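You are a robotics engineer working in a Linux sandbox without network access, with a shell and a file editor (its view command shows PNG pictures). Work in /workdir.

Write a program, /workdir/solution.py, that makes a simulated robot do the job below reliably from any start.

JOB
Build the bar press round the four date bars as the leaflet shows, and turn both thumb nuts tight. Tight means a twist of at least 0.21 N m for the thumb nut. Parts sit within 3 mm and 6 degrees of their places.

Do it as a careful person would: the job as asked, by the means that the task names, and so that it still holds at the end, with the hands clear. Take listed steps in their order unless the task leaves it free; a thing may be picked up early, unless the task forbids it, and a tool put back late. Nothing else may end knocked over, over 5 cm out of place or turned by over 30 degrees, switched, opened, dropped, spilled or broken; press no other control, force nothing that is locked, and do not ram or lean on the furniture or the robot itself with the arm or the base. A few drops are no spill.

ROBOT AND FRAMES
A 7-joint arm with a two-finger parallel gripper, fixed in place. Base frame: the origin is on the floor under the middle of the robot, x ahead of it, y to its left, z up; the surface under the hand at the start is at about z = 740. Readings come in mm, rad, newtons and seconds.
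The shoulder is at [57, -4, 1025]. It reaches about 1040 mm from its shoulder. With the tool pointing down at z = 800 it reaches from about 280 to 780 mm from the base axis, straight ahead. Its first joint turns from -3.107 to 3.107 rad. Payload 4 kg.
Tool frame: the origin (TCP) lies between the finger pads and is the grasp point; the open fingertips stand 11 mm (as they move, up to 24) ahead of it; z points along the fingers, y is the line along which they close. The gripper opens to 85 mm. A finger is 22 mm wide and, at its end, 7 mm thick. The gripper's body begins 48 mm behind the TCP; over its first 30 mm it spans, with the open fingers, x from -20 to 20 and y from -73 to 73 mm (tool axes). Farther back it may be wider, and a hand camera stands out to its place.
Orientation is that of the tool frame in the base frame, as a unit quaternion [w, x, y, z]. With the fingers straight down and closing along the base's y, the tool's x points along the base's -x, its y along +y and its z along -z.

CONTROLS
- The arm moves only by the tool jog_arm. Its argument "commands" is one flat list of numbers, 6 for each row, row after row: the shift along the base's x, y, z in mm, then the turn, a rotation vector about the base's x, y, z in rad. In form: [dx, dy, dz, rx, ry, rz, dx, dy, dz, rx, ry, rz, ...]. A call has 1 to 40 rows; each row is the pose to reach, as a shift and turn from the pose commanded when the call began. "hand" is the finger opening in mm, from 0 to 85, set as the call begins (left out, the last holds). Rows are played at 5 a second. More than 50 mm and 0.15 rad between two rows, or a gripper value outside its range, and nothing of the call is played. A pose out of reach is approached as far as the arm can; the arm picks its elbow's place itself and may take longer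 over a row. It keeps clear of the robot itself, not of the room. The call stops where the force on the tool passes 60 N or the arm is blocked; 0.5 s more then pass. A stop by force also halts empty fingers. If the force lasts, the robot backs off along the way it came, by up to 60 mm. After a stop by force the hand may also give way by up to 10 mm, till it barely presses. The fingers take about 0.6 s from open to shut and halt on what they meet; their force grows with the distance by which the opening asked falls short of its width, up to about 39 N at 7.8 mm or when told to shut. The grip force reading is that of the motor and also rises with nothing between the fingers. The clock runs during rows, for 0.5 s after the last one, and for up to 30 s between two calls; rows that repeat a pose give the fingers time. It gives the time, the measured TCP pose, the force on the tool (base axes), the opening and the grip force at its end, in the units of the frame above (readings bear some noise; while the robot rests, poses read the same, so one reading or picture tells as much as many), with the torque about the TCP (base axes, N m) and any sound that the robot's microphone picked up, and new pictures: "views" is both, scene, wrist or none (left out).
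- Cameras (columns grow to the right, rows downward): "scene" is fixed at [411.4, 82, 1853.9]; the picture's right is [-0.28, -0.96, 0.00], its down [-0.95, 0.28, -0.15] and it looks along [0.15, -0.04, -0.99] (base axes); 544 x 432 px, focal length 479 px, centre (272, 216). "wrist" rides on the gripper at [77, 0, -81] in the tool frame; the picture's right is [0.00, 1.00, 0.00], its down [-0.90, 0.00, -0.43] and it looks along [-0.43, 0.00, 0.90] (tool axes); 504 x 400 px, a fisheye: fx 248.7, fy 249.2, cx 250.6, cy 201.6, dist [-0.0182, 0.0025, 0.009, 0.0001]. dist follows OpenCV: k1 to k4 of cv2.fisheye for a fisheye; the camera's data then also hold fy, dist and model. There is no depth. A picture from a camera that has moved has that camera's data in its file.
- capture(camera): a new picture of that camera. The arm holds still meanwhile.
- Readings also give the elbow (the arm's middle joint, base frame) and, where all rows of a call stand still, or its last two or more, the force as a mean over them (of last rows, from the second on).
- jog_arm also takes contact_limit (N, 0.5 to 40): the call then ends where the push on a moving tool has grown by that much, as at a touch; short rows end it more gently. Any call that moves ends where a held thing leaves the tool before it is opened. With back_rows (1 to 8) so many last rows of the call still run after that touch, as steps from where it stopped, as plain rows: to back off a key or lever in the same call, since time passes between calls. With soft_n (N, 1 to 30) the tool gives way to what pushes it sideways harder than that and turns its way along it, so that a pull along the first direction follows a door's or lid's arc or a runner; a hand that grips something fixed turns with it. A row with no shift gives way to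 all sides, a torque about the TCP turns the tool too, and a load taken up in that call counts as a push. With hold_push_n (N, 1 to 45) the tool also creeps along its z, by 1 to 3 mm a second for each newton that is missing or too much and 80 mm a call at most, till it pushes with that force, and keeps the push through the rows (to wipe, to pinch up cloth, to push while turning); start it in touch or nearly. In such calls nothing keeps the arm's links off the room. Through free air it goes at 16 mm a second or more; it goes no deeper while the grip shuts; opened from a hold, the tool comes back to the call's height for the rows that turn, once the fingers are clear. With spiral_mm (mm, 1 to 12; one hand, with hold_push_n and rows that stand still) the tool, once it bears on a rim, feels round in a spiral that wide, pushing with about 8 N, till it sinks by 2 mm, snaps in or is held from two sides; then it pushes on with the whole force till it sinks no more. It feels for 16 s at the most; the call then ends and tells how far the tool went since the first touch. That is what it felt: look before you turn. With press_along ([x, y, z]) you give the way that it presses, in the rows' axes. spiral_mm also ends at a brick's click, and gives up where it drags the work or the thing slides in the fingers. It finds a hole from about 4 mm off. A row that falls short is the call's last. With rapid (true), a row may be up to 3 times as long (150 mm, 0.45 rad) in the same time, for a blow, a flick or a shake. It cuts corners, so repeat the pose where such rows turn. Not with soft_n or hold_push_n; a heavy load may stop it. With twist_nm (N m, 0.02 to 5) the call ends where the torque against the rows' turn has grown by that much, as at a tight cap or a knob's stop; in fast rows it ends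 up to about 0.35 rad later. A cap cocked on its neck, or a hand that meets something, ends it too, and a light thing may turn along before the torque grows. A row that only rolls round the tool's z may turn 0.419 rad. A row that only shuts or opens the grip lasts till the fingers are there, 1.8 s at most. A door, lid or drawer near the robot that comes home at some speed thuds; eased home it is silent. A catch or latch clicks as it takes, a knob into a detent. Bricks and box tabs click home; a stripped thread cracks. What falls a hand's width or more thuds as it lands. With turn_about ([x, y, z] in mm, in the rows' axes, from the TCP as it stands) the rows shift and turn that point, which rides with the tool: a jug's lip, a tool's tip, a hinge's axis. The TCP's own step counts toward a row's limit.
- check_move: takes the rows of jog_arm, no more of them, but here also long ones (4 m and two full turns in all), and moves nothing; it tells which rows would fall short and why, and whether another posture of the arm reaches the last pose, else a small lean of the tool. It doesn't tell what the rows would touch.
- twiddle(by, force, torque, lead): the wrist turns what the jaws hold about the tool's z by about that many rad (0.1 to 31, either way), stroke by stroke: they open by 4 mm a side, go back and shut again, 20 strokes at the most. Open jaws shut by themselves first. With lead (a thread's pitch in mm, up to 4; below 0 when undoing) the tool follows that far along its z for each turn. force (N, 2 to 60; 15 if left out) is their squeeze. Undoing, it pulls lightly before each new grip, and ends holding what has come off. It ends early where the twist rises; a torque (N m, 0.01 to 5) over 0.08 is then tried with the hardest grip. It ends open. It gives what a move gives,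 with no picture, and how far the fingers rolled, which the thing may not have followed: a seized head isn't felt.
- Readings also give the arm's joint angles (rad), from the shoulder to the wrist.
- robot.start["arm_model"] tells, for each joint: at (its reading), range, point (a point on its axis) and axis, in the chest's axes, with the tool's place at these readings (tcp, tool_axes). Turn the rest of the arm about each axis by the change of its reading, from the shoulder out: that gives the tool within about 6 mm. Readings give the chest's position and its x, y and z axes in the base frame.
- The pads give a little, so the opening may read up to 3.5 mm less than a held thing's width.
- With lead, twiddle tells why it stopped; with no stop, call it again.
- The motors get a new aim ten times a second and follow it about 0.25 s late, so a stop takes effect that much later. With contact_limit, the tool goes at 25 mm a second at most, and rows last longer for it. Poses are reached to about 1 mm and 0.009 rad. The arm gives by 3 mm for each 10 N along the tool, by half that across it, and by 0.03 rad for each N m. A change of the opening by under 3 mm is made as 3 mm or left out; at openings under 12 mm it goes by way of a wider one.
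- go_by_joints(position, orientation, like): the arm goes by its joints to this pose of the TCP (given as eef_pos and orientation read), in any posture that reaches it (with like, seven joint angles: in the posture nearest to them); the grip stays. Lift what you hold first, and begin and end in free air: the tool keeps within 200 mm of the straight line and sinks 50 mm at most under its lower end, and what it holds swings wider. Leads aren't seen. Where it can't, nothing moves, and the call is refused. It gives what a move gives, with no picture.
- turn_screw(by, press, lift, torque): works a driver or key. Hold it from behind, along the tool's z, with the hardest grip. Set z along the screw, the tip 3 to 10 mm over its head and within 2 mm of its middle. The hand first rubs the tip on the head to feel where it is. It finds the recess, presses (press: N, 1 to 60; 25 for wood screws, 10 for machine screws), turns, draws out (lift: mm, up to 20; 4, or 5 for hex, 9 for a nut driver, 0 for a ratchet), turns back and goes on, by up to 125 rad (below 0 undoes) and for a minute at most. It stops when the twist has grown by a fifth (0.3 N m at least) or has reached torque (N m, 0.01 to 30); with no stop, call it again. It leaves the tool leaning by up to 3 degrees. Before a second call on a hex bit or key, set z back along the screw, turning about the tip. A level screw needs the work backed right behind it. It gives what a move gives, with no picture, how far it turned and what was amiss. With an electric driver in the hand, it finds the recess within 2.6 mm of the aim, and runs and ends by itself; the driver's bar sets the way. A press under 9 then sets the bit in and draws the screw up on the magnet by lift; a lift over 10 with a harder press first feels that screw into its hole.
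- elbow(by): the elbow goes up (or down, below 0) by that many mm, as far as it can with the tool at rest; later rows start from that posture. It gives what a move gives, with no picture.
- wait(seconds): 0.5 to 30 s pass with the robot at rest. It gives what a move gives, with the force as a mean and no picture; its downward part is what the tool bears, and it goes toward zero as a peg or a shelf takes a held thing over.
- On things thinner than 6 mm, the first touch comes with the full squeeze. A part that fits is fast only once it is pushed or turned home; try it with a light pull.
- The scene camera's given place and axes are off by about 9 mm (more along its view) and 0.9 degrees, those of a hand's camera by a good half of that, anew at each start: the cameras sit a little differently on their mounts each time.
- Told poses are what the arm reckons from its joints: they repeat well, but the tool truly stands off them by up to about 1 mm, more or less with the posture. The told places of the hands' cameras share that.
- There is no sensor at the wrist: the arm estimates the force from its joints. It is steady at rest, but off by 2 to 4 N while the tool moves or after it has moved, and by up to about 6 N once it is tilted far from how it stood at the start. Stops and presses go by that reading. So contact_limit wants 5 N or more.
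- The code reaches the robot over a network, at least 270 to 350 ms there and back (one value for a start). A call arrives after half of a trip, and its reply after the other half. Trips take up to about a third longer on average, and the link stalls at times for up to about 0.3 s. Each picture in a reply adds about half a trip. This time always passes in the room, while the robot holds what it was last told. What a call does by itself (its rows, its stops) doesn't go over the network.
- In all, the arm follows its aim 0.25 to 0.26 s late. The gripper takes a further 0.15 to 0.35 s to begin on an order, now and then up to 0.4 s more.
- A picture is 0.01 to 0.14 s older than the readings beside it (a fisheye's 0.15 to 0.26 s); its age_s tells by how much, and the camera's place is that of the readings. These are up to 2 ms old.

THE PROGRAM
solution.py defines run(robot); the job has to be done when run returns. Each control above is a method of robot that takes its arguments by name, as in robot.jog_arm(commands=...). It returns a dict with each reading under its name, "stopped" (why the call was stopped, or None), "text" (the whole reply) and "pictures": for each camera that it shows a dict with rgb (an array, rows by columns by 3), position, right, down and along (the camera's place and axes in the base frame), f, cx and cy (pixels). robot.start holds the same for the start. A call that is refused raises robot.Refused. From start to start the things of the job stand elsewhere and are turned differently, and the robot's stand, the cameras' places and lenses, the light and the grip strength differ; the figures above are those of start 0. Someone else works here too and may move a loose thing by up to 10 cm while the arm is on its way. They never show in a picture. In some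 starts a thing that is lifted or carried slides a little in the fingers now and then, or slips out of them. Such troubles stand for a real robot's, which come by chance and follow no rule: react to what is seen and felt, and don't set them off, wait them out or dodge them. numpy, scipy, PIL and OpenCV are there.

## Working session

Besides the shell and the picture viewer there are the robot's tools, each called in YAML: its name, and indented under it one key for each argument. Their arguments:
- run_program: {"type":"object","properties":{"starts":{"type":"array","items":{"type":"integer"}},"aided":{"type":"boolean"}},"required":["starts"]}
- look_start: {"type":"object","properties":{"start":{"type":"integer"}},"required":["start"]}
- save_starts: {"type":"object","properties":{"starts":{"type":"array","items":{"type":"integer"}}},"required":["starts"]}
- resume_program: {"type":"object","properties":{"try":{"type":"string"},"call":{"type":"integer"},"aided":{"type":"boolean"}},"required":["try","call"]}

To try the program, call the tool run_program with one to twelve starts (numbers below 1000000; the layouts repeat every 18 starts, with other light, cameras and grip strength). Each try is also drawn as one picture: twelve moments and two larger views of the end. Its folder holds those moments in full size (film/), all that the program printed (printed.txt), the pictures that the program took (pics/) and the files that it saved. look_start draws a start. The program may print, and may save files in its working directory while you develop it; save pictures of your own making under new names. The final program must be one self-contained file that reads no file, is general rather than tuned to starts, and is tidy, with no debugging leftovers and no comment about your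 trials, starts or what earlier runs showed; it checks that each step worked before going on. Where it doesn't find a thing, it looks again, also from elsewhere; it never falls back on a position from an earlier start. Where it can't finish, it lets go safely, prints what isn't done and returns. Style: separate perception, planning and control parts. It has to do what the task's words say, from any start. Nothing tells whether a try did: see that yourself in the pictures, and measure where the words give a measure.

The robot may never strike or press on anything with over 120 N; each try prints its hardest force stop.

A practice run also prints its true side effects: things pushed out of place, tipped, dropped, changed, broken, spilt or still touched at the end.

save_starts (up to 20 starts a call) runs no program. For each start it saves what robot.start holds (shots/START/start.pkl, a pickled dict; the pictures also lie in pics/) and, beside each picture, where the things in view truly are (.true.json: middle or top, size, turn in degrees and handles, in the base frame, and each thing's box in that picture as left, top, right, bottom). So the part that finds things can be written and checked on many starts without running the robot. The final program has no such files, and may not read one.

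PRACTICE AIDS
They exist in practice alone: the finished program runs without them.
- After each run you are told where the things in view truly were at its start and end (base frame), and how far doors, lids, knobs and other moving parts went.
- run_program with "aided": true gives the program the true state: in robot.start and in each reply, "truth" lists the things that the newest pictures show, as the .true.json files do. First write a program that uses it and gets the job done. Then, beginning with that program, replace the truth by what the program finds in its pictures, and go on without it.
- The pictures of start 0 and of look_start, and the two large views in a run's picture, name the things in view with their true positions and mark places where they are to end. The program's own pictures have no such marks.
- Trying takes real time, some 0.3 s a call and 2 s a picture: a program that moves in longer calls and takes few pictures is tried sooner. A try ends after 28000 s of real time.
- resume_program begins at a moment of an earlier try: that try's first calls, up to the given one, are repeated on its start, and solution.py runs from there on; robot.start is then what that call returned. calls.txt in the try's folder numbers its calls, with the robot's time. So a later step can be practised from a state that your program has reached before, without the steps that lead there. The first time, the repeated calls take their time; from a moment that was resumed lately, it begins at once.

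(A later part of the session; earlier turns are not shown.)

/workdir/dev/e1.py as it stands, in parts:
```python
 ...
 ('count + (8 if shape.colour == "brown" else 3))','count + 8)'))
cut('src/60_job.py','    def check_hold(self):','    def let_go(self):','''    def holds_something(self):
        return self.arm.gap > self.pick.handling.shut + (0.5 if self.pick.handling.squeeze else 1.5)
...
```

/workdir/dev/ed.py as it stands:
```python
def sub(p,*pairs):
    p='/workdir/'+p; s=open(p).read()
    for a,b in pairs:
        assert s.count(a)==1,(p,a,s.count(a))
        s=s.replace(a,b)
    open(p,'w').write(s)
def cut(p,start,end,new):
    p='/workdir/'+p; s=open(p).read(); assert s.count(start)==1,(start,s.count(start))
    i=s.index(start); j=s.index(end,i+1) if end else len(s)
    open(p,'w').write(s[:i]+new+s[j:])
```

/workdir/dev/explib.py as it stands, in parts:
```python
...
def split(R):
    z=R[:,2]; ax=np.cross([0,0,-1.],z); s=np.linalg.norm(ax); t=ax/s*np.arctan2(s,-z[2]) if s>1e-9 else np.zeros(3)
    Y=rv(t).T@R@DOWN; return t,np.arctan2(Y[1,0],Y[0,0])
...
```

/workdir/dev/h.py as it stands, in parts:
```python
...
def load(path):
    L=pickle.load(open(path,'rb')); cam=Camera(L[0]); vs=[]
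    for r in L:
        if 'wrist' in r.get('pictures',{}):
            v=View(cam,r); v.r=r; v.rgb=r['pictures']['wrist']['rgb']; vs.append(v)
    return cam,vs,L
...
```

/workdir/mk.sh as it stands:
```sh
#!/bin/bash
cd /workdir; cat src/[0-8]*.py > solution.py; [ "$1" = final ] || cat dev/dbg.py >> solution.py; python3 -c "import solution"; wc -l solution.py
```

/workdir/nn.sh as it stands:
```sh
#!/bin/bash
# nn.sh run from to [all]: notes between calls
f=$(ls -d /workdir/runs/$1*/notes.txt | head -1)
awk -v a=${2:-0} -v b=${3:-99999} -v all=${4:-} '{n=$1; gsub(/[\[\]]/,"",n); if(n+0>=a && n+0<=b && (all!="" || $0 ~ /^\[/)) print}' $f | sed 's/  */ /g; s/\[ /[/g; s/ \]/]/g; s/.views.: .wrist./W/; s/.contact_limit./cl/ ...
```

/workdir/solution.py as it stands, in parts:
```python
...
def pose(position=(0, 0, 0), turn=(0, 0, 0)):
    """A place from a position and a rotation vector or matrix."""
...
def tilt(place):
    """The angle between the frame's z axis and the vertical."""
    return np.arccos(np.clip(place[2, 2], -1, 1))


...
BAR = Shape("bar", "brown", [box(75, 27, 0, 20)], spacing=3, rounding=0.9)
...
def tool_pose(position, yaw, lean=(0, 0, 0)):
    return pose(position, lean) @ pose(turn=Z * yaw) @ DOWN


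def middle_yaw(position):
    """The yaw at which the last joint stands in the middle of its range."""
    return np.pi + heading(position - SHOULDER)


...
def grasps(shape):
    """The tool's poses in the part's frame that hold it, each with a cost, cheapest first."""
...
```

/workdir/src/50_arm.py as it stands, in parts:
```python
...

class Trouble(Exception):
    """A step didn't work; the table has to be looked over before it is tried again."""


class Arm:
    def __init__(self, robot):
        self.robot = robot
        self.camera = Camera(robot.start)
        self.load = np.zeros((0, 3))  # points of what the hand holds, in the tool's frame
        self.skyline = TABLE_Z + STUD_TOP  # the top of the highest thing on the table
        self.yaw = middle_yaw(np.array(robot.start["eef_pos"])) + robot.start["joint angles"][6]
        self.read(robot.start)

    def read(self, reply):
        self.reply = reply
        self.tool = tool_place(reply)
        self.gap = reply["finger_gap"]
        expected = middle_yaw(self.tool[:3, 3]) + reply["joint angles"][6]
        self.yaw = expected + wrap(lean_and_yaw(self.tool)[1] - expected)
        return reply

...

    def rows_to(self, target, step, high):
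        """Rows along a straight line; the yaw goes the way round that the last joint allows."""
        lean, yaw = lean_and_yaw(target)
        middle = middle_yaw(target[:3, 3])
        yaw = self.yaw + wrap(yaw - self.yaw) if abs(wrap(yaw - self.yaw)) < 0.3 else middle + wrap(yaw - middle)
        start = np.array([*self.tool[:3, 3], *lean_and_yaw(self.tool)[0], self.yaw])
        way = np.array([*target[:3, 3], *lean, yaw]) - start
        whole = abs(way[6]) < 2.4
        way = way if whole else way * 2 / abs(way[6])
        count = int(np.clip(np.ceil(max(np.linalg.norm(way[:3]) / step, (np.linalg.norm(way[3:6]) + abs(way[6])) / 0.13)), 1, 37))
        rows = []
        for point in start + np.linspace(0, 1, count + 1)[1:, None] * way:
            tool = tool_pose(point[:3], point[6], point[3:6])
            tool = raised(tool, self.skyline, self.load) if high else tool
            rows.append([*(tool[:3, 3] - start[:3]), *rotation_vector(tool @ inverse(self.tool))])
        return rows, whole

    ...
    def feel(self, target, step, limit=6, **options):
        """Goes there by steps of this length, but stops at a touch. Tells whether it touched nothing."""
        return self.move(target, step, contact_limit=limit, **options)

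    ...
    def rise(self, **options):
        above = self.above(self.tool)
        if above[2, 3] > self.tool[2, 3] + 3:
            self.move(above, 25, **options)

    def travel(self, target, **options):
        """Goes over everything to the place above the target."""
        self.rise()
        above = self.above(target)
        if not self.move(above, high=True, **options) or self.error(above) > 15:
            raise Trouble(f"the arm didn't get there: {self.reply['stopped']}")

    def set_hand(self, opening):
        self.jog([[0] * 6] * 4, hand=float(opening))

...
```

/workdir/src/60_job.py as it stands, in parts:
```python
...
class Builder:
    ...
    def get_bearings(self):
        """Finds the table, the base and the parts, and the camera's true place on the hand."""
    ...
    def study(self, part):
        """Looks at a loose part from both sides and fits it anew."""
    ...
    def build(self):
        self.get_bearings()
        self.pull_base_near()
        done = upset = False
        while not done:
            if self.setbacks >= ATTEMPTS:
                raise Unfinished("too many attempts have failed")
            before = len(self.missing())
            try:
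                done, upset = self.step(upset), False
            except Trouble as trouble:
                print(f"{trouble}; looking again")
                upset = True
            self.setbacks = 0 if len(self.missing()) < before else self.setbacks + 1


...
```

```bash
cd /workdir/dev; python3 - <<'E'
import pickle,glob,numpy as np
np.set_printoptions(suppress=True,precision=2,linewidth=200)
rows=[]
for f in glob.glob('/workdir/shots/*/start.pkl'):
    r=pickle.load(open(f,'rb')); s=int(f.split('/')[-2]); rows.append((s,r))
print(len(rows))
for s,r in sorted(rows,key=lambda x:x[0]):
    q=np.array(r['joint angles'])
    if s>=900 or q[1]<0 or q[5]<0 or abs(q[2])>1.2 or abs(q[4])>1: print(s,s%18,r['eef_pos'],q,r['orientation'])
E
cd ..; W=230 ./nn.sh 016_start48 145 200 a | cut -c1-200 | head -40
```

```text
38
8 8 [448.9, 100.9, 1094.3] [-0.53  0.43 -1.2   1.44  0.4   1.54  2.49] [0.001, 0.0, 1.0, 0.0]
900 0 [439.9, -228.7, 1048.6] [-0.11  0.36  0.63  1.47 -0.21  1.38 -2.39] [0.001, 0.0, 1.0, -0.001]
901 1 [484.9, 245.1, 1035.2] [ 0.29  0.48 -0.39  1.3   0.18  1.39  2.47] [0.0, 0.001, 1.0, 0.0]
902 2 [472.6, -146.7, 1095.5] [ 0.01  0.31  0.51  1.36 -0.15  1.51 -2.65] [0.001, 0.0, 1.0, 0.0]
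903 3 [485.7, -3.3, 1021.3] [ 0.86  0.64  1.49  1.6  -0.64  1.5  -2.47] [0.0, -0.001, 1.0, 0.0]
904 4 [508.8, -10.5, 1043.5] [-0.69  0.59 -1.17  1.42  0.54  1.48  2.69] [0.0, 0.0, 1.0, 0.0]
905 5 [396.1, 234.0, 1119.3] [ 0.44  0.24 -0.22  1.35  0.05  1.55  2.48] [0.0, -0.001, 1.0, 0.0]
906 6 [458.1, 46.4, 1096.8] [-0.73  0.62 -1.55  1.43  0.63  1.67  2.4 ] [0.001, 0.001, 1.0, 0.0]
907 7 [388.3, 246.1, 1125.8] [ 0.46  0.24 -0.24  1.33  0.06  1.58  2.44] [-0.001, 0.0, 1.0, 0.0]
908 8 [459.2, -26.2, 1064.2] [ 2.15 -0.77  1.39  1.58  0.76  1.69  2.42] [0.001, 0.0, 1.0, 0.0]
909 9 [472.8, 171.5, 1035.1] [-0.1   0.44 -0.75  1.45  0.3   1.36  2.47] [0.0, 0.0, 1.0, 0.0]
910 10 [247.5, 368.4, 1102.5] [ 1.12  0.24  0.04  1.4  -0.01  1.5   2.05] [0.0, 0.0, 1.0, 0.0]
911 11 [520.5, -156.3, 1025.4] [ 0.11  0.5   0.72  1.38 -0.33  1.39 -2.53] [0.0, 0.001, 1.0, 0.0]
912 12 [501.1, 9.8, 1048.3] [-0.65  0.55 -1.14  1.44  0.5   1.47  2.67] [0.001, 0.001, 1.0, 0.0]
913 13 [432.3, 329.6, 1055.1] [ 0.7   0.46 -0.03  1.24  0.02  1.45  2.41] [0.0, 0.0, 1.0, 0.0]
914 14 [350.9, 296.0, 1052.0] [ 0.71  0.27 -0.11  1.53  0.03  1.35  2.32] [-0.001, 0.001, 1.0, -0.002]
915 15 [470.1, 173.2, 1069.3] [-0.09  0.42 -0.76  1.37  0.29  1.46  2.48] [-0.001, 0.0, 1.0, 0.0]
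916 16 [434.6, 326.4, 1061.2] [ 0.69  0.45 -0.03  1.22  0.02  1.47  2.42] [0.0, 0.0, 1.0, 0.0]
917 17 [454.9, -140.8, 1099.1] [ 0.03  0.26  0.51  1.41 -0.13  1.5  -2.67] [0.0, -0.001, 1.0, 0.0]
918 0 [459.9, 8.9, 1046.7] [-0.82  0.8  -1.69  1.57  0.79  1.66  2.31] [0.0, 0.001, 1.0, 0.0]
919 1 [384.5, 184.4, 1123.3] [ 0.01  0.18 -0.62  1.44  0.11  1.55  2.51] [0.0, 0.0, 1.0, 0.0]
 145 jog 428s [33.31 52.74 0.13] {'hand': 45.0} -> [440.3, 391.0, 878.2] l[0.21 -0.15] y161.4 F[0.2, 2.0, 0.5] g44.8/0.1 q7 -1.285 
 146 jog 432s [-0.09 0.14 -78.26] {W, cl: 8} -> [440.1, 391.6, 800.6] l[-0.07 0.25] y160.8 F[1.4, 1.7, 0.1] g44.8/0.2 q7 -1.307 
[146] settle bar 439.9 391.2 758.2 y160.9 t0.0 s0.75 | true d[-0.07 0.16 0.19] y-109 t0
 147 jog 435s [-0.18 -0.45 -18.64] {cl: 6} -> [439.3, 390.9, 782.3] l[-0.15 -0.21] y161.1 F[0.5, 1.0, 0.0] g44.8/0.1 q7 -1.314 
 148 jog 437s [0. 0. 0.] {'hand': 24.3} -> [439.5, 391.1, 781.3] l[-0.15 -0.21] y161.1 F[0.5, 1.3, 0.0] g23.9/0.0 q7 -1.316 stopped in row 4: the held thing left the tool; the commanded pose is now th
[148] TROUBLE the bar isn't held as it should be (opening 23.9 mm)
 149 jog 439s [0. 0. 97.48] -> [439.9, 391.5, 879.1] l[-0.06 -0.34] y161.1 F[0.6, 1.6, -0.5] g23.9/0.0 q7 -1.278 
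 150 jog 442s [6.24 -234.11 73.32] {W, 'hand': 85} -> [445.2, 157.0, 952.6] l[-0.11 0.23] y-180.0 F[0.5, 0.5, -0.2] g85.1/0.0 q7 -0.539 
 151 jog 445s [0.94 260.39 -0.18] {W, 'hand': 85} -> [446.2, 417.0, 952.0] l[0. -0.11] y180.0 F[0.8, 0.9, -0.6] g85.1/0.1 q7 -0.986 
 152 jog 447s [210.08 -12.74 -7.57] {W, 'hand': 85} -> [656.5, 404.3, 944.5] l[4.82 -7.11] y180.0 F[0.1, 0.7, -0.1] g85.1/0.0 q7 -0.672 
 153 jog 450s [19.64 -246.91 7.92] {W, 'hand': 85} -> [676.4, 157.2, 952.0] l[0.23 -0.23] y180.0 F[0.6, 1.5, -0.1] g85.1/0.0 q7 -0.374 
 154 jog 453s [-0.26 -239.81 0.42] {W, 'hand': 85} -> [676.3, -81.9, 952.6] l[-0.11 0.23] y179.9 F[-0.2, 1.6, 0.0] g85.1/0.1 q7 -0.007 
 155 jog 456s [-30.16 -220.71 -0.18] {W, 'hand': 85} -> [645.4, -303.4, 952.3] l[-0.23 0.23] y179.9 F[-0.5, 0.6, 1.2] g85.1/0.1 q7 0.382 
 156 jog 458s [-199.26 0.79 0.12] {W, 'hand': 85} -> [446.2, -301.8, 952.5] l[-0.11 -0.34] y179.9 F[1.5, 0.4, 0.2] g85.1/0.1 q7 0.48 
 157 jog 461s [-0.06 219.19 -0.08] {W, 'hand': 85} -> [446.3, -82.6, 952.5] l[0.34 0.] y-179.7 F[1.5, 1.1, -0.3] g85.1/0.0 q7 0.038 
 158 jog 468s [77.33 196.47 -73.8] {W} -> [523.8, 114.1, 878.8] l[-0.07 0.09] y-108.2 F[1.0, 1.2, -0.3] g85.1/0.1 q7 0.565 
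 159 jog 469s [-19.12 -57.16 -0.1] {W} -> [504.5, 56.3, 878.6] l[-0.03 -0.16] y-108.8 F[1.0, 1.7, -0.9] g85.1/0.1 q7 0.639 
[159] press True moved [-0.29 -0.25 -0.13] base 523.3 113.6 790.8 y161.7 t0.3 s0.68
[159] fallen bar 440.4 390.0 757.7 y161.2 t0.0 s0.80 c0.78 | true d[0.43 0.03 -0.29] y-109 t0; bar 445.1 447.8 758.0 y0.1 t0.0 s0.77 c0.78 | true d[0.08 -0.16 -0.05] y-90 t0; bar 446.6 -154.7 756.4 y1
[159] loose 13 [349. -440.] [758.5 608.5] mat 547.0 419.5 744.0 y0.0 t0.0 s0.62; mat 549.2 -162.9 743.9 y12.2 t0.0 s0.65; rack 558.1 420.0 752.7 y90.0 t0.0 s0.78; base 523.3 113.6 790.8 y161.7 t0.3 s0
[159] ===== bar
 160 jog 496s [-58.93 395.35 0.11] {W, 'hand': 60} -> [445.0, 451.9, 878.2] l[0.11 -0.02] y161.4 F[1.8, 0.4, -1.0] g60.4/0.0 q7 -1.328 
 161 jog 498s [-38.08 -113.86 0.51] {W, 'hand': 60} -> [407.6, 337.7, 879.0] l[0.11 -0.02] y161.4 F[1.3, 1.8, -0.1] g60.4/0.1 q7 -1.281 
[161] settle bar 440.6 389.9 757.9 y161.3 t0.0 s0.75 | true d[0.57 -0.11 -0.1] y-109 t0
[161] plan cost 4.8 open 45 at [0. 0. 10.] lean 0.0 tool lean 0.0 27 None 1.4s
 162 jog 501s [32.96 52.18 -0.28] {'hand': 45.0} -> [440.5, 390.4, 878.7] l[-0.45 0.07] y161.4 F[1.2, 1.2, 0.1] g45.2/0.1 q7 -1.292 
 163 jog 506s [0.06 -0.52 -79.02] {W, cl: 8} -> [440.8, 389.6, 799.9] l[0. -0.] y161.1 F[0.9, 0.4, 0.8] g45.2/0.1 q7 -1.312 
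[163] settle bar 440.6 390.0 758.0 y161.3 t0.0 s0.71 | true d[0.56 -0.02 0.01] y-109 t0
 164 jog 508s [-0.24 0.38 -18.12] {cl: 6} -> [439.9, 390.2, 781.7] l[0. -0.] y161.1 F[0.7, 0.8, 0.6] g45.2/0.0 q7 -1.319 
 165 jog 510s [0. 0. 0.] {'hand': 24.3} -> [440.0, 390.2, 781.9] l[0. -0.] y161.1 F[0.7, 0.8, 0.6] g24.3/0.1 q7 -1.319 
[165] TROUBLE the bar isn't held as it should be (opening 24.3 mm)
 166 jog 512s [0. 0. 96.81] -> [440.5, 390.4, 879.2] l[0. -0.] y161.1 F[0.1, 0.8, 0.1] g24.3/0.0 q7 -1.297 
 167 jog 515s [-55.08 -248.7 103.22] {W, 'hand': 85} -> [385.1, 141.3, 981.5] l[0.46 -0.] y-180.0 F[1.0, 1.1, -0.5] g85.1/0.0 q7 -0.494 
 168 jog 518s [0.32 260.4 0.92] {W, 'hand': 85} -> [385.6, 402.1, 982.9] l[-0.23 0.] y179.9 F[0.6, 0.2, 0.4] g85.1/0.1 q7 -1.086 
 169 jog 521s [199.82 -20.4 -0.48] {W, 'hand': 85} -> [585.5, 381.1, 982.0] l[-0.23 0.11] y-180.0 F[0.5, 0.4, 1.1] g85.1/0.1 q7 -0.73 
 170 jog 523s [29.92 -239.4 0.42] {W, 'hand': 85} -> [615.1, 141.9, 982.5] l[0.11 -0.11] y-179.8 F[0.1, 1.1, 1.0] g85.1/0.1 q7 -0.417 
 171 jog 526s [0.32 -240.2 -0.08] {W, 'hand': 85} -> [615.4, -98.5, 982.0] l[0.11 -0.11] y-179.8 F[1.0, 1.4, 0.4] g85.1/0.1 q7 0.007 
 172 jog 529s [-29.98 -219.8 0.42] {W, 'hand': 85} -> [585.4, -318.2, 982.3] l[0.11 -0.] y179.8 F[1.2, 1.5, -0.4] g85.1/0.0 q7 0.398 
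 173 jog 532s [-199.98 -0.1 0.12] {W, 'hand': 85} -> [385.4, -318.1, 983.1] l[-0.11 0.] y179.8 F[1.3, 1.6, -1.4] g85.1/0.1 q7 0.586 
 174 jog 534s [0.02 219.8 -0.68] {W, 'hand': 85} -> [385.8, -98.0, 982.2] l[-0.11 -0.] y-179.8 F[1.5, 0.3, -0.4] g85.1/0.2 q7 0.157 
```

```bash
cd /workdir/dev; cat > t29.py <<'E'
import pickle,glob,numpy as np,sys
for d in sorted(glob.glob('/workdir/runs/0[01][0-9]*')):
    try: L=pickle.load(open(d+'/log.pkl','rb')); C=pickle.load(open(d+'/dbg.pkl','rb'))[0]
    except Exception: continue
    out=[]
    for n,(c,kw) in enumerate(C):
        h=kw.get('hand')
        if h and 22<h<27.5 and L[n]['eef_pos'][2]<800 and not any(kw['commands']): out.append(f"{n}:{L[n-1]['finger_gap']:.0f}>{h:.1f} "+'/'.join(f"{L[k]['finger_gap']},{L[k]['finger_force']}" for k in (n,min(n+1,len(L)-1),min(n+3,len(L)-1))))
    if out: print(d[14:],'max',max(r['finger_force'] for r in L),' | '.join(out[:9] if '48' in d else out[:4]))
E
python3 t29.py; python3 - <<'E'
import pickle
L=pickle.load(open('/workdir/runs/016_start48/log.pkl','rb'))
print(L[148]['text'][:700].split('truth')[0])
for n in (146,161,163,420):
  for k in range(n,n+6):
    t=[t for t in L[k].get('truth',[]) if 'bar' in t['name'] and abs(t['centre'][1]-390)<10]
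    if t: print(k,t); break
E
```

```text
014_start4 max 40.3 242:45>24.3 25.6,5.3/25.6,5.3/25.6,5.6 | 268:45>24.3 25.6,5.9/25.6,6.9/25.6,6.6 | 286:39>24.3 25.6,5.1/25.6,4.9/25.6,5.4 | 323:45>24.3 24.0,0.0/24.0,0.0/85.1,0.1
014_start7 max 35.5 135:45>24.3 26.1,3.9/26.1,4.0/26.1,4.2 | 161:45>24.3 25.5,5.4/25.5,5.1/85.3,0.0 | 177:45>24.3 26.1,4.4/26.1,4.1/26.1,4.8 | 203:50>24.3 27.3,9.7/27.3,9.5/27.3,9.5
015_start3 max 42.6 170:45>24.3 26.1,3.8/26.1,4.1/26.1,3.4 | 188:45>24.3 26.1,3.9/26.1,4.4/26.1,4.0 | 206:46>24.3 26.1,4.0/26.1,3.3/26.1,4.1 | 224:46>24.3 26.1,4.5/26.1,3.9/26.1,4.2
015_start6 max 24.6 148:45>24.3 25.8,3.4/25.8,3.8/25.8,3.5 | 166:45>24.3 25.5,4.8/25.5,4.5/25.5,4.4 | 184:46>24.3 25.8,3.3/25.8,2.8/25.8,3.4 | 202:47>24.3 26.2,5.0/26.2,4.7/25.8,3.9
016_start37 max 30.6 157:45>24.3 25.9,4.2/25.9,4.2/25.9,3.9 | 175:45>24.3 25.9,3.6/25.9,3.4/25.9,3.6 | 193:49>24.3 26.2,3.8/26.2,4.0/26.2,3.1 | 211:52>24.3 27.3,7.7/27.3,7.6/24.1,0.0
016_start38 max 30.4 170:46>24.3 25.6,6.4/25.6,6.7/25.6,6.0 | 188:45>24.3 25.9,4.4/25.9,3.7/25.9,4.3 | 206:44>24.3 25.6,4.7/25.6,5.5/25.6,5.4 | 224:45>24.3 25.6,5.7/25.6,5.1/25.6,6.5
016_start43 max 34.7 167:45>24.3 26.0,4.0/26.0,3.8/26.0,4.2 | 185:46>24.3 25.6,6.2/25.6,6.5/25.6,5.4 | 203:50>24.3 26.5,5.8/26.5,5.9/26.0,4.7 | 221:52>24.3 27.5,14.1/27.5,13.8/27.5,13.7
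016_start45 max 36.7 254:45>24.3 26.0,4.3/26.0,4.3/26.0,4.2 | 272:46>24.3 26.0,3.9/26.0,4.2/26.0,4.0 | 290:45>24.3 26.0,3.9/26.0,3.7/26.0,3.4 | 308:45>24.3 26.0,3.4/26.0,3.4/26.0,3.4
016_start46 max 29.9 221:45>24.3 25.9,3.8/25.6,4.6/25.6,4.5 | 241:46>24.3 25.9,3.3/25.9,3.1/25.9,2.9 | 259:45>24.3 25.9,3.9/25.9,3.2/25.9,3.2 | 303:19>26.0 25.9,0.1/25.9,0.0/60.0,0.1
016_start48 max 42.5 148:45>24.3 23.9,0.0/23.9,0.0/85.1,0.1 | 165:45>24.3 24.3,0.1/24.3,0.0/85.1,0.1 | 182:45>24.3 25.6,4.8/25.6,4.6/25.6,5.0 | 200:45>24.3 24.3,0.0/24.3,0.1/85.1,0.0 | 217:45>24.3 24.3,0.0/24.3,0.0/84.7,0.0 | 234:45>24.3 25.6,5.7/25.6,6.2/25.6,5.2 | 252:45>24.3 24.3,0.1/24.3,0.1/85.1,0.1 | 269:45>24.3 24.3,0.1/24.3,0.1/85.1,0.1 | 286:52>24.3 27.2,9.4/27.2,8.5/27.2,9.0
016_start51 max 39.3 153:45>24.3 25.6,5.0/25.6,5.0/25.6,4.4 | 171:45>24.3 25.9,5.0/25.6,5.0/25.6,4.3 | 189:46>24.3 25.9,4.0/25.9,4.2/25.9,3.9 | 212:48>24.3 25.9,4.3/25.9,4.2/25.9,4.1
time_s: 437.4
eef_pos: [439.5, 391.1, 781.3]
orientation: [0.001, 0.986, -0.164, 0.002]
force: [0.5, 1.3, 0.0]
mean force: [0.43, 0.98, 1.03]
torque: [-0.3, 0.03, 0.04]
finger_gap: 23.9
finger_force: 0.0
joint angles: [0.668, 0.862, -0.232, 1.468, 0.243, 0.84, -1.316]
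elbow: [312.9, 193.0, 1299.9]
joints allow a turn about the tool's z of: [2.618, -5.061]
chest position: [0.1, -0.0, 1024.9]
chest axes: [[1.0, 0.0, 0.0], [0.0, 1.0, 0.0], [0.0, 0.0, 1.0]]
stopped in row 4: the held thing left the tool; the commanded pose is now the measured one
146 [{'name': 'date bar', 'centre': [440.0, 391.0, 758.0], 'size': [27.0, 75.0, 20.0], 'yaw': -109.0, 'tilt': 0, 'foot_top_z': [748.0, 768.0]}]
161 [{'name': 'date bar', 'centre': [440.0, 390.0, 758.0], 'size': [27.0, 75.0, 20.0], 'yaw': -109.0, 'tilt': 0, 'foot_top_z': [748.0, 768.0]}]
163 [{'name': 'date bar', 'centre': [440.0, 390.0, 758.0], 'size': [27.0, 75.0, 20.0], 'yaw': -109.0, 'tilt': 0, 'foot_top_z': [748.0, 768.0]}]
420 [{'name': 'date bar', 'centre': [437.0, 387.0, 758.0], 'size': [27.0, 75.0, 20.0], 'yaw': -110.0, 'tilt': 0, 'foot_top_z': [748.0, 768.0]}]
```

```bash
cd /workdir; W=230 ./nn.sh 014_start4 316 326 a | cut -c1-230; grep -h "side effects" -r runs/014_start4/*.txt | head -2; ls runs/016_start48 runs/016_start48/film | head -30; W=230 ./nn.sh 016_start45 50 180 | grep -vE "held|press True|height" | cut -c1-220 | head -60
```

```text
 316 jog 956s [-199.89 0.12 -0.08] {W, 'hand': 85} -> [418.9, -307.6, 973.1] l[0.23 -0.23] y179.8 F[0.2, -0.2, 0.2] g85.1/0.1 q7 0.276 
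 317 jog 958s [0.01 219.22 0.42] {W, 'hand': 85} -> [419.2, -88.9, 973.7] l[-0.11 -0.11] y-179.7 F[0.0, -1.3, 0.9] g85.1/0.0 q7 -0.147 
[317] loose 11 [355. -543.5] [776.5 497.5] mat 548.5 -269.6 743.9 y0.2 t0.0 s0.63; mat 548.1 320.0 743.8 y0.1 t0.0 s0.59; rack 558.1 320.2 752.9 y90.2 t0.0 s0.71; base 529.8 0.2 790.5 y10.2 t0.0 s0.61; wall 521.5 47.6 764.2 y-169.
 318 jog 973s [28.41 496.18 -95.21] {W, 'hand': 60} -> [447.8, 407.1, 878.3] l[-0.1 -0.06] y-120.7 F[-0.9, 1.1, 0.6] g60.5/0.1 q7 -0.281 
 319 jog 975s [51.44 -30.39 0.19] {W, 'hand': 60} -> [499.3, 376.5, 878.4] l[-0.1 -0.06] y-120.8 F[-0.7, 0.6, 0.3] g60.5/0.1 q7 -0.164 
[319] settle bar 455.8 420.4 757.8 y59.4 t0.0 s0.70 | true d[-0.22 0.41 -0.18] y-31 t0
[319] plan cost 4.9 open 45 at [-9. -0. 12.] lean 0.0 tool lean 0.0 None 0.5s
 320 jog 977s [-48.1 36.15 0.1] {'hand': 45.0} -> [450.8, 413.4, 879.2] l[0. -0.] y-120.3 F[0.0, 0.8, 0.3] g45.1/0.1 q7 -0.276 
 321 jog 982s [0.4 -0.75 -79.58] {W, cl: 8} -> [451.3, 412.0, 798.9] l[0.04 0.16] y-120.8 F[-0.8, -0.4, -0.4] g45.1/0.1 q7 -0.33 
[321] settle bar 455.9 420.3 757.9 y59.5 t0.0 s0.70 | true d[-0.09 0.34 -0.05] y-31 t0
 322 jog 984s [0.04 0.57 -15.19] {cl: 6} -> [451.3, 413.2, 784.1] l[0.04 0.16] y-120.8 F[0.6, 0.5, 0.3] g45.1/0.1 q7 -0.347 
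 323 jog 987s [0. 0. 0.] {'hand': 24.3} -> [451.4, 413.1, 784.2] l[-0.06 0.1] y-120.3 F[0.5, 0.7, -0.1] g24.0/0.0 q7 -0.339 stopped in row 4: the held thing left the tool; the commanded pose is now the measured one 
[323] TROUBLE the bar isn't held as it should be (opening 24.0 mm)
 324 jog 989s [0. 0. 94.33] -> [451.4, 413.0, 878.5] l[0.1 0.06] y-120.3 F[0.0, 0.1, -0.1] g24.0/0.0 q7 -0.272 
 325 jog 992s [-4.06 -285.16 65.02] {W, 'hand': 85} -> [447.3, 127.7, 943.8] l[0. -0.11] y-179.9 F[0.5, 1.1, 1.4] g85.1/0.2 q7 -0.737 
 326 jog 995s [0.04 260.14 -0.28] {W, 'hand': 85} -> [447.3, 387.9, 943.1] l[-0.11 0.23] y179.8 F[-0.9, -0.1, 0.7] g85.1/0.1 q7 -1.152 
runs/016_start48:
calls.txt
dbg.pkl
film
film.png
log.pkl
notes.txt
pics
printed.txt
solution.py

runs/016_start48/film:
00_0s.png
01_45s.png
02_105s.png
03_168s.png
04_240s.png
05_336s.png
06_469s.png
07_688s.png
08_900s.png
09_1149s.png
10_1367s.png
11_1525s.png
[54] SEATED wall 628.5 -27.8 764.4 y-9.5 t0.1 s0.81 off [0.67 -0.27 0.03] | true d[-0.55 0.17 -0.59] y-9 t0
[54] ===== plate
[56] settle plate 608.3 231.7 764.5 y-0.1 t0.0 s0.73 | true d[0.32 -0.34 0.48] y-90 t0
[56] plan cost 1.8 open 22 at [0. 0. 12.5] lean 0.0 tool lean 0.0 4 None 0.0s
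[58] settle plate 608.3 231.8 764.4 y-0.1 t0.0 s0.70 | true d[0.33 -0.21 0.36] y-90 t0
[73] SEATED plate 602.7 25.9 766.3 y-99.8 t0.1 s0.72 off [-0.52 0.43 -0.12] | true d[0.69 -0.09 -0.67] y-10 t0
[73] ===== plate
[75] settle plate 608.6 275.4 764.2 y-0.1 t0.0 s0.71 | true d[0.64 -0.61 0.22] y-90 t0
[75] plan cost 1.9 open 22 at [0. 0. 12.5] lean 0.0 tool lean 0.0 4 None 0.1s
[77] settle plate 608.7 275.6 764.2 y0.0 t0.0 s0.70 | true d[0.71 -0.39 0.18] y-90 t0
[92] SEATED plate 637.0 19.8 766.7 y-99.1 t0.1 s0.67 off [-0.47 0.37 -0.05] | true d[-0.01 -0.15 -0.28] y-9 t0
[92] ===== plate
[94] settle plate 608.7 319.6 764.3 y-0.1 t0.0 s0.72 | true d[0.73 -0.44 0.32] y-90 t0
[94] plan cost 1.9 open 22 at [0. 0. 12.5] lean 0.0 tool lean 0.0 4 None 0.1s
[96] settle plate 608.6 319.8 764.3 y-0.1 t0.0 s0.69 | true d[0.58 -0.2 0.29] y-90 t0
[111] SEATED plate 671.4 13.3 766.9 y-99.5 t0.1 s0.64 off [0.58 0.45 0.06] | true d[0.36 0.26 -0.14] y-9 t0
[111] ===== plate
[113] settle plate 608.8 363.5 764.0 y-0.1 t0.0 s0.72 | true d[0.85 -0.53 0.03] y-90 t0
[113] plan cost 13.9 open 22 at [-22. -0. 12.5] lean 8.0 tool lean 8.0 4 None 5.1s
[115] settle plate 608.7 363.7 764.0 y-0.1 t0.0 s0.68 | true d[0.67 -0.3 -0.01] y-90 t0
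[129] SEATED plate 567.7 30.8 766.3 y-99.4 t0.2 s0.76 off [0.03 0.4 -0.05] | true d[0.73 -0.19 -0.67] y-9 t0
[129] ===== plate
[131] settle plate 608.4 407.2 763.7 y179.9 t0.0 s0.75 | true d[0.4 -0.85 -0.3] y-90 t0
[131] plan cost 15.8 open 22 at [22. 0. 12.5] lean 0.0 tool lean 0.0 4 None 4.5s
[133] settle plate 608.4 407.4 763.8 y179.9 t0.0 s0.66 | true d[0.42 -0.62 -0.24] y-90 t0
[147] fallen plate 622.7 458.1 745.9 y1.6 t103.8 s0.68 c0.62 | true d[0.65 0.15 -0.12] y90 t106; plate 567.7 31.3 766.4 y80.8 t0.0 s0.56 c0.50 | true d[0.69 0.32 -0.56] y-9 t0; plate 577.9 29.5 769.6 y-99.5 t38.8 s0.52 c
[147] loose 14 [401.5 -542.] [815.5 503.5] mat 598.2 320.0 743.8 y-0.0 t0.0 s0.62; mat 597.8 -269.6 743.9 y-0.1 t0.0 s0.73; rack 608.8 319.7 753.2 y90.0 t0.0 s0.69; base 635.5 20.2 791.2 y170.6 t0.2 s0.64; wall 644.0 67.
[147] ===== plate
[149] settle plate 623.6 457.4 750.1 y1.5 t106.3 s0.72 | true d[1.58 -0.58 4.09] y90 t106
[149] plan cost 92.3 open 50 at [23.32 -8.13 16.] lean 90.0 tool lean 57.0 32.0 [-1. -0. -0.] 0.7s
[151] settle plate 622.6 457.3 746.1 y1.6 t103.7 s0.64 | true d[0.63 -0.66 0.1] y90 t106
[151] TROUBLE there is no way to take the plate
[162] fallen plate 622.5 458.3 745.7 y1.4 t76.2 s0.72 c0.68 | true d[0.54 0.27 -0.26] y90 t106; plate 622.5 458.3 745.7 y-178.6 t103.8 s0.72 c0.68 | true d[0.54 0.26 -0.26] y90 t106; plate 669.9 11.7 763.6 y-98.8 t3.6 s0
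[162] loose 14 [401.5 -542.] [815.5 503.5] mat 598.2 320.0 743.8 y-0.0 t0.0 s0.62; mat 597.8 -269.6 743.9 y-0.1 t0.0 s0.73; rack 608.0 319.5 752.4 y90.0 t0.0 s0.76; base 635.4 19.8 791.3 y170.5 t0.2 s0.64; wall 643.9 67.
[162] ===== plate
[164] settle plate 622.2 457.6 746.0 y1.5 t76.3 s0.71 | true d[0.19 -0.39 0.02] y90 t106
[164] TROUBLE there is no way to take the plate
[174] fallen plate 622.8 457.7 746.0 y1.9 t103.8 s0.68 c0.64 | true d[0.83 -0.32 0.02] y90 t106; plate 671.2 13.4 766.5 y-99.2 t0.0 s0.59 c0.51 | true d[0.23 0.36 -0.47] y-9 t0; plate 624.3 445.0 757.4 y-174.6 t36.7 s0.4
[174] loose 14 [401.5 -542.] [815.5 503.5] mat 598.2 320.0 743.8 y-0.0 t0.0 s0.62; mat 597.8 -269.6 743.9 y-0.1 t0.0 s0.73; rack 608.5 319.5 753.2 y90.0 t0.0 s0.69; base 635.8 19.7 791.5 y170.5 t0.2 s0.64; wall 644.3 66.
[174] ===== plate
[176] settle plate 623.2 457.3 748.8 y1.6 t73.7 s0.72 | true d[1.16 -0.71 2.84] y90 t106
[176] TROUBLE there is no way to take the plate
```

```bash
cd /workdir/dev; cat > e2.py <<'E'
from ed import *
sub('src/50_arm.py',
('''        self.yaw = middle_yaw(np.array(robot.start["eef_pos"])) + robot.start["joint angles"][6]
''',''),
('''    def rows_to(self''','''    def unfold(self):
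        """Changes to the posture that the planning goes by if the shoulder or the wrist is bent over backward."""
        joints = self.reply["joint angles"]
        if min(joints[1], joints[5]) < 0:
            turn = np.roll(Rotation.from_matrix(HOME[:3, :3]).as_quat(), 1)
            self.read(self.robot.go_by_joints(position=HOME[:3, 3].tolist(), orientation=turn.tolist(), like=HOME_JOINTS))

    def rows_to(self'''),
('''class Trouble(Exception):''','''HOME = tool_pose((450, 0, 1080), np.pi)
HOME_JOINTS = [0.0, 0.2, 0.0, 1.5, 0.0, 1.45, 0.0]


class Trouble(Exception):'''))
sub('src/60_job.py',('''        self.get_bearings()
        self.pull''','''        self.arm.unfold()
        self.get_bearings()
        self.pull'''))
E
python3 e2.py; cat > exp.py <<'E'

def _build(self):
    self.arm.unfold(); self.get_bearings(); arm=self.arm
    bars=sorted([t for t in self.scene.loose if t.shape is BAR],key=lambda t:tilt(t.place)>.05)
    def grip(h):
        arm.set_hand(h); return f"{arm.gap:.1f},{arm.reply['finger_force']:.1f}"+('!' if arm.reply['stopped'] else '')
    for k,bar in enumerate(bars):
        self.study(bar); tool=bar.place@grasps(BAR)[0][1]
        tool=min((tool,tool@pose(turn=Z*np.pi)),key=posture_cost)
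        arm.travel(tool,hand=45); arm.feel(tool,5,6); out=[]
        if k==0:
            for j in range(12):
                grip(45); grip(30.5); out.append(grip(24.3))
                if arm.gap<24.8: break
            out.append('static')
            for h in (21.3,18.3,15.3,12.3): out.append(grip(h))
        else:
            op,hs={1:(45,[24.3]*14+[23.3]*5+[22.3]*5),2:(36,[24.3]*14+[23.3]*5+[22.3]*5),3:(45,[25.3]*14+[24.8]*8)}[k]
            for h in hs:
                grip(op); out.append(grip(h))
                if arm.gap<h+.3: break
        print(k,' '.join(out)); grip(45); arm.rise()
Builder.build=_build
E
cd ..; ./mk.sh; cat dev/exp.py >> solution.py
```

```text
1941 solution.py
```

run_program:
  starts: [48,36,4]
  aided: true

```text
start 48: the program ran to its end; ended at 479 s after 207 calls; force stops 0; side effects: date bar broken; picture: runs/018_start48/film.png
truly, at the start (base frame, mm): press base middle [524.0, 113.0, 791.0], turned 161.0 degrees; grooved wall middle [641.0, 420.0, 762.0], turned -90.0 degrees; grooved wall middle [688.0, 420.0, 762.0], turned 90.0 degrees; parting plate middle [558.0, 508.0, 764.0], turned -90.0 degrees; parting plate middle [558.0, 464.0, 764.0], turned -90.0 degrees; parting plate middle [558.0, 420.0, 764.0], turned -90.0 degrees; parting plate middle [558.0, 376.0, 764.0], turned -90.0 degrees; parting plate middle [558.0, 332.0, 764.0], turned -90.0 degrees; date bar middle [445.0, 504.0, 758.0], turned -90.0 degrees; pressing block middle [433.0, -100.0, 765.0], turned -78.0 degrees; date bar middle [445.0, 448.0, 758.0], turned -90.0 degrees; pressing block middle [445.0, -156.0, 765.0], turned -78.0 degrees; date bar middle [631.0, 564.0, 754.0], turned 97.0 degrees; pressing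 block middle [457.0, -213.0, 765.0], turned -78.0 degrees; date bar middle [440.0, 391.0, 758.0], turned -109.0 degrees; pressing block middle [497.0, -290.0, 765.0], turned 24.0 degrees
truly, at the end (base frame, mm): press base middle [524.0, 113.0, 791.0], turned 161.0 degrees; grooved wall middle [641.0, 420.0, 762.0], turned -90.0 degrees; grooved wall middle [688.0, 420.0, 762.0], turned 90.0 degrees; parting plate middle [558.0, 508.0, 764.0], turned -90.0 degrees; parting plate middle [558.0, 464.0, 764.0], turned -90.0 degrees; parting plate middle [558.0, 420.0, 764.0], turned -90.0 degrees; parting plate middle [558.0, 376.0, 764.0], turned -90.0 degrees; parting plate middle [558.0, 332.0, 764.0], turned -90.0 degrees; date bar middle [445.0, 505.0, 758.0], turned -90.0 degrees; pressing block middle [433.0, -100.0, 765.0], turned -78.0 degrees; date bar middle [446.0, 447.0, 758.0], turned -90.0 degrees; pressing block middle [445.0, -156.0, 765.0], turned -78.0 degrees; date bar middle [631.0, 562.0, 750.0], turned 93.0 degrees; pressing block middle [457.0, -213.0, 765.0], turned -78.0 degrees; date bar middle [440.0, 391.0, 758.0], turned -109.0 degrees; pressing block middle [497.0, -290.0, 765.0], turned 24.0 degrees
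0 25.6,4.8 25.6,4.7 26.0,3.9 26.0,4.8 26.0,4.3 26.0,3.8 26.0,4.0 26.0,4.3 26.0,4.2 26.0,3.8 26.0,4.0 26.0,4.3 static 24.9,13.8 22.8,17.5 20.3,23.2 18.8,26.5
1 25.6,5.9 25.6,5.1 26.0,4.3 26.0,4.7 26.0,3.9 26.0,4.1 26.0,3.6 26.0,4.0 26.0,4.3 26.0,3.7 26.0,4.6 26.0,4.3 26.0,3.9 26.0,4.0 25.6,7.2 25.6,7.4 25.3,8.0 25.3,8.4 25.3,8.1 25.3,10.7 25.3,11.4 25.3,11.3 25.3,9.8 25.3,10.9
2 26.0,4.5 26.0,4.1 26.0,3.9 26.0,4.7 26.0,3.9 26.0,4.3 26.0,4.1 26.0,4.1 26.0,3.9 26.0,3.8 26.0,4.1 26.0,4.3 26.0,4.5 26.0,4.0 25.6,6.4 25.3,7.4 25.3,8.0 25.3,8.0 25.3,8.2 25.3,11.1 25.3,11.4 25.3,9.4 25.3,11.2 25.3,11.5
3 25.6,0.1 25.6,0.1 25.6,0.1 25.6,0.0 25.6,0.0 25.6,0.1 25.6,0.1 25.6,0.1 25.6,0.1 25.6,0.0 25.6,0.1 25.6,0.0 25.6,0.1 25.6,0.0 24.3,0.0
The press is built and both nuts are tight.
calls 208 pics 24 robot s 479.3 real 477 cpu 27

start 36: the program ran to its end; ended at 521 s after 220 calls; force stops 0; side effects: none; picture: runs/018_start36/film.png
truly, at the start (base frame, mm): press base middle [671.0, 44.0, 791.0], turned 167.0 degrees; grooved wall middle [741.0, 320.0, 762.0], turned -90.0 degrees; grooved wall middle [788.0, 320.0, 762.0], turned 90.0 degrees; parting plate middle [658.0, 408.0, 764.0], turned -90.0 degrees; parting plate middle [658.0, 364.0, 764.0], turned -90.0 degrees; parting plate middle [658.0, 320.0, 764.0], turned -90.0 degrees; parting plate middle [658.0, 276.0, 764.0], turned -90.0 degrees; parting plate middle [658.0, 232.0, 764.0], turned -90.0 degrees; date bar middle [548.0, 443.0, 758.0], turned -55.0 degrees; pressing block middle [537.0, -181.0, 765.0], turned -86.0 degrees; date bar middle [545.0, 348.0, 758.0], turned -90.0 degrees; pressing block middle [541.0, -239.0, 765.0], turned -86.0 degrees; date bar middle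 [545.0, 292.0, 758.0], turned -90.0 degrees; pressing block middle [491.0, -286.0, 765.0], turned -87.0 degrees; date bar middle [545.0, 236.0, 758.0], turned -90.0 degrees; pressing block middle [578.0, -401.0, 763.0], turned 109.0 degrees
truly, at the end (base frame, mm): press base middle [671.0, 44.0, 791.0], turned 167.0 degrees; grooved wall middle [741.0, 320.0, 762.0], turned -90.0 degrees; grooved wall middle [788.0, 320.0, 762.0], turned 90.0 degrees; parting plate middle [658.0, 408.0, 764.0], turned -90.0 degrees; parting plate middle [658.0, 364.0, 764.0], turned -90.0 degrees; parting plate middle [658.0, 320.0, 764.0], turned -90.0 degrees; parting plate middle [658.0, 276.0, 764.0], turned -90.0 degrees; parting plate middle [658.0, 232.0, 764.0], turned -90.0 degrees; date bar middle [548.0, 443.0, 758.0], turned -56.0 degrees; pressing block middle [537.0, -181.0, 765.0], turned -86.0 degrees; date bar middle [545.0, 347.0, 758.0], turned -90.0 degrees; pressing block middle [541.0, -239.0, 765.0], turned -86.0 degrees; date bar middle [545.0, 291.0, 758.0], turned -90.0 degrees; pressing block middle [491.0, -286.0, 765.0], turned -87.0 degrees; date bar middle [545.0, 235.0, 758.0], turned -90.0 degrees; pressing block middle [578.0, -401.0, 763.0], turned 109.0 degrees
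0 25.9,3.1 25.9,3.1 25.9,4.6 25.9,4.4 25.9,4.5 25.9,4.2 25.9,4.4 25.9,4.1 25.9,4.1 25.9,4.0 25.9,4.1 25.9,4.4 static 25.3,9.6 23.7,16.0 23.7,16.2 23.7,15.6
1 25.9,4.3 25.9,4.7 25.9,4.5 25.9,4.2 25.9,3.7 25.9,4.7 25.9,3.8 25.9,4.2 25.9,4.4 25.9,4.0 25.9,3.9 25.9,4.5 25.9,4.2 25.9,4.2 25.6,6.2 25.6,6.5 25.6,7.3 25.6,7.0 25.6,6.4 25.3,8.9 25.3,9.8 25.3,8.7 25.3,8.3 25.3,8.6
2 25.9,4.3 25.9,4.5 25.9,3.6 25.9,3.6 25.9,4.6 25.9,4.0 25.9,3.8 25.9,4.0 25.9,4.5 25.9,4.4 25.9,4.3 25.9,4.1 25.9,4.1 25.9,4.5 25.6,6.9 25.6,6.7 25.6,6.8 25.6,6.6 25.6,6.7 25.3,8.7 25.3,9.3 25.3,8.7 25.3,8.1 25.3,8.9
3 31.4,2.4! 25.6,0.7 25.6,0.0 25.6,0.1 25.6,0.1 25.6,0.0 25.6,0.0 25.6,0.1 25.6,0.0 25.6,0.1 25.6,0.2 25.6,0.0 25.6,0.1 25.6,0.1 25.3,1.3 25.6,0.3 25.3,1.4 25.6,0.8 25.3,0.7 25.6,0.9 25.3,1.1 25.6,0.8
The press is built and both nuts are tight.
calls 221 pics 24 robot s 520.6 real 522 cpu 26

start 4: the program ran to its end; ended at 326 s after 131 calls; force stops 0; side effects: date bar broken; date bar broken; date bar broken; picture: runs/018_start4/film.png
truly, at the start (base frame, mm): press base middle [530.0, 0.0, 791.0], turned 10.0 degrees; grooved wall middle [641.0, 320.0, 762.0], turned -90.0 degrees; grooved wall middle [688.0, 320.0, 762.0], turned 90.0 degrees; parting plate middle [558.0, 408.0, 764.0], turned -90.0 degrees; parting plate middle [558.0, 364.0, 764.0], turned -90.0 degrees; parting plate middle [558.0, 320.0, 764.0], turned -90.0 degrees; parting plate middle [558.0, 276.0, 764.0], turned -90.0 degrees; parting plate middle [558.0, 232.0, 764.0], turned -90.0 degrees; date bar middle [456.0, 420.0, 758.0], turned -31.0 degrees; pressing block middle [448.0, -183.0, 765.0], turned -90.0 degrees; date bar middle [445.0, 348.0, 758.0], turned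 -90.0 degrees; pressing block middle [448.0, -241.0, 765.0], turned -90.0 degrees; date bar middle [445.0, 292.0, 758.0], turned -90.0 degrees; pressing block middle [448.0, -299.0, 765.0], turned -90.0 degrees; date bar middle [445.0, 236.0, 758.0], turned -90.0 degrees; pressing block middle [448.0, -357.0, 765.0], turned -90.0 degrees
truly, at the end (base frame, mm): press base middle [530.0, 0.0, 791.0], turned 10.0 degrees; grooved wall middle [641.0, 320.0, 762.0], turned -90.0 degrees; grooved wall middle [688.0, 320.0, 762.0], turned 90.0 degrees; parting plate middle [558.0, 408.0, 764.0], turned -90.0 degrees; parting plate middle [558.0, 364.0, 764.0], turned -90.0 degrees; parting plate middle [558.0, 320.0, 764.0], turned -90.0 degrees; parting plate middle [558.0, 276.0, 764.0], turned -90.0 degrees; parting plate middle [558.0, 232.0, 764.0], turned -90.0 degrees; date bar middle [456.0, 421.0, 758.0], turned -31.0 degrees; pressing block middle [448.0, -183.0, 765.0], turned -90.0 degrees; date bar middle [445.0, 348.0, 758.0], turned -90.0 degrees; pressing block middle [448.0, -241.0, 765.0], turned -90.0 degrees; date bar middle [445.0, 292.0, 758.0], turned -90.0 degrees; pressing block middle [448.0, -299.0, 765.0], turned -90.0 degrees; date bar middle [445.0, 236.0, 758.0], turned -90.0 degrees; pressing block middle [448.0, -357.0, 765.0], turned -90.0 degrees
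0 25.6,4.9 25.6,6.7 25.6,5.0 34.4,0.0! 24.3,0.1 static 21.6,0.0! 20.0,10.9 19.5,21.2 17.6,23.4
1 25.6,7.6 25.6,5.1 25.3,7.7 25.6,5.2 25.6,7.4 25.6,5.1 25.6,6.9 25.6,5.1 33.6,1.5! 24.8,0.1 24.8,0.2 24.8,0.1 24.8,0.0 24.8,0.1 23.2,1.0
2 25.6,4.6 25.6,6.8 25.6,5.5 25.3,7.4 25.6,5.1 24.0,0.2!
3 25.9,2.4 25.6,0.4! 25.6,0.1 25.6,0.0 25.6,0.0 25.6,0.1 25.6,0.0 25.6,0.1 25.6,0.1 25.6,0.0 25.6,0.0 25.6,0.0 25.6,0.1 25.6,0.0 24.8,0.1
The press is built and both nuts are tight.
calls 132 pics 24 robot s 325.8 real 300 cpu 25
```

```bash
cd /workdir/dev; python3 - <<'E'
import pickle,numpy as np
for run in ('018_start4','018_start36'):
    L=pickle.load(open(f'/workdir/runs/{run}/log.pkl','rb')); C=pickle.load(open(f'/workdir/runs/{run}/dbg.pkl','rb'))[0]
    for n,r in enumerate(L):
        if r['stopped'] and 'left' in r['stopped']:
            print('--',run)
            for k in range(n-3,n+3): print(k,C[k][1].get('hand'),'dt %.1f'%(L[k]['time_s']-L[k-1]['time_s']),L[k]['eef_pos'],L[k]['force'],L[k]['finger_gap'],L[k]['finger_force'],(L[k]['stopped'] or '')[:50],L[k].get('sound'), [l for l in L[k]['text'].split('\n') if not l.startswith(('time_s','eef','orient','force','finger_','joint','elbow','chest','truth','mean','torque','stopped'))])
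E
```

```text
-- 018_start4
29 24.3 dt 2.0 [455.8, 419.5, 779.6] [0.0, 0.0, 0.3] 25.6 5.0  None []
30 45.0 dt 2.1 [455.8, 419.6, 779.6] [0.0, 0.0, 0.2] 45.1 0.0  None []
31 30.5 dt 2.0 [455.8, 419.6, 779.6] [0.0, 0.0, 0.1] 30.4 0.0  None []
32 24.3 dt 2.3 [455.8, 419.6, 779.8] [0.1, -0.1, 0.3] 34.4 0.0 stopped in row 4: the held thing left the tool; th None []
33 45.0 dt 2.1 [455.9, 419.6, 779.8] [0.0, -0.1, 0.3] 45.6 0.0  None []
34 30.5 dt 2.0 [455.8, 419.6, 779.9] [0.1, 0.0, 0.3] 30.4 0.0  None []
-- 018_start4
33 45.0 dt 2.1 [455.9, 419.6, 779.8] [0.0, -0.1, 0.3] 45.6 0.0  None []
34 30.5 dt 2.0 [455.8, 419.6, 779.9] [0.1, 0.0, 0.3] 30.4 0.0  None []
35 24.3 dt 2.1 [455.8, 419.6, 779.9] [0.0, -0.1, 0.3] 24.3 0.1  None []
36 21.3 dt 2.3 [455.8, 419.7, 780.1] [0.0, -0.1, 0.2] 21.6 0.0 stopped in row 4: the held thing left the tool; th None []
37 18.3 dt 1.7 [455.8, 419.7, 780.2] [0.1, 0.0, 0.6] 20.0 10.9  None []
38 15.3 dt 2.0 [455.8, 419.7, 780.2] [0.0, -0.3, 0.4] 19.5 21.2  None []
-- 018_start4
60 45.0 dt 2.1 [444.7, 235.9, 779.3] [0.6, 0.1, -0.1] 45.1 0.1  None []
61 24.3 dt 2.0 [444.7, 235.9, 779.3] [0.5, 0.2, 0.3] 25.6 5.1  None []
62 45.0 dt 2.0 [444.7, 236.0, 779.3] [0.6, 0.2, -0.1] 45.1 0.0  None []
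63 24.3 dt 2.5 [444.7, 236.0, 779.6] [0.5, 0.2, -0.1] 33.6 1.5 stopped in row 4: the held thing left the tool; th None []
64 45.0 dt 2.0 [444.8, 236.0, 779.7] [0.6, 0.3, -0.1] 44.8 0.1  None []
65 24.3 dt 2.1 [444.8, 236.0, 779.7] [0.6, 0.3, -0.1] 24.8 0.1  None []
-- 018_start4
90 36.0 dt 1.9 [444.4, 291.9, 780.6] [-0.4, -0.2, 0.4] 36.0 0.0  None []
91 24.3 dt 1.8 [444.4, 291.9, 780.7] [-0.5, -0.1, 0.7] 25.6 5.1  None []
92 36.0 dt 2.0 [444.4, 291.9, 780.8] [-0.3, -0.2, 0.4] 36.5 0.1  None []
93 24.3 dt 2.9 [445.2, 291.6, 780.3] [-1.5, 0.2, -1.7] 24.0 0.2 stopped in row 4: the held thing left the tool; th None []
94 45.0 dt 2.0 [445.0, 291.6, 780.1] [-1.5, 0.1, -1.5] 44.8 0.1  None []
95 None dt 1.9 [445.1, 291.2, 878.9] [-1.5, 0.1, 0.4] 44.8 0.1  None []
-- 018_start4
100 45.0 dt 1.6 [445.4, 347.8, 780.1] [-0.8, -0.3, 0.6] 44.8 0.0  None []
101 25.3 dt 2.1 [445.4, 347.9, 780.2] [-0.6, 0.0, 0.7] 25.9 2.4  None []
102 45.0 dt 2.0 [445.4, 347.9, 780.2] [-0.6, -0.3, 0.4] 44.8 0.0  None []
103 25.3 dt 2.2 [445.2, 348.1, 779.3] [-1.2, -0.7, 0.7] 25.6 0.4 stopped in row 4: the held thing left the tool; th None []
104 45.0 dt 2.0 [445.2, 348.2, 779.4] [-1.1, -0.6, 0.6] 44.8 0.0  None []
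105 25.3 dt 2.1 [445.2, 348.1, 779.4] [-1.2, -0.7, 0.7] 25.6 0.1  None []
-- 018_start36
173 45 dt 1.9 [545.1, 349.0, 877.8] [1.4, -0.6, 0.5] 44.8 0.0  None []
174 None dt 5.1 [544.6, 347.1, 779.7] [2.1, -2.1, 0.4] 44.8 0.1  None []
175 45.0 dt 1.6 [544.7, 347.1, 779.9] [2.0, -2.1, 0.4] 44.8 0.0  None []
176 25.3 dt 2.5 [544.7, 347.2, 780.2] [1.8, -2.1, 0.2] 31.4 2.4 stopped in row 4: the held thing left the tool; th None []
177 45.0 dt 2.2 [544.7, 347.1, 780.3] [1.8, -2.1, 0.3] 45.4 0.0  None []
178 25.3 dt 2.1 [544.7, 347.1, 780.3] [1.8, -2.0, 0.3] 25.6 0.7  None []
```

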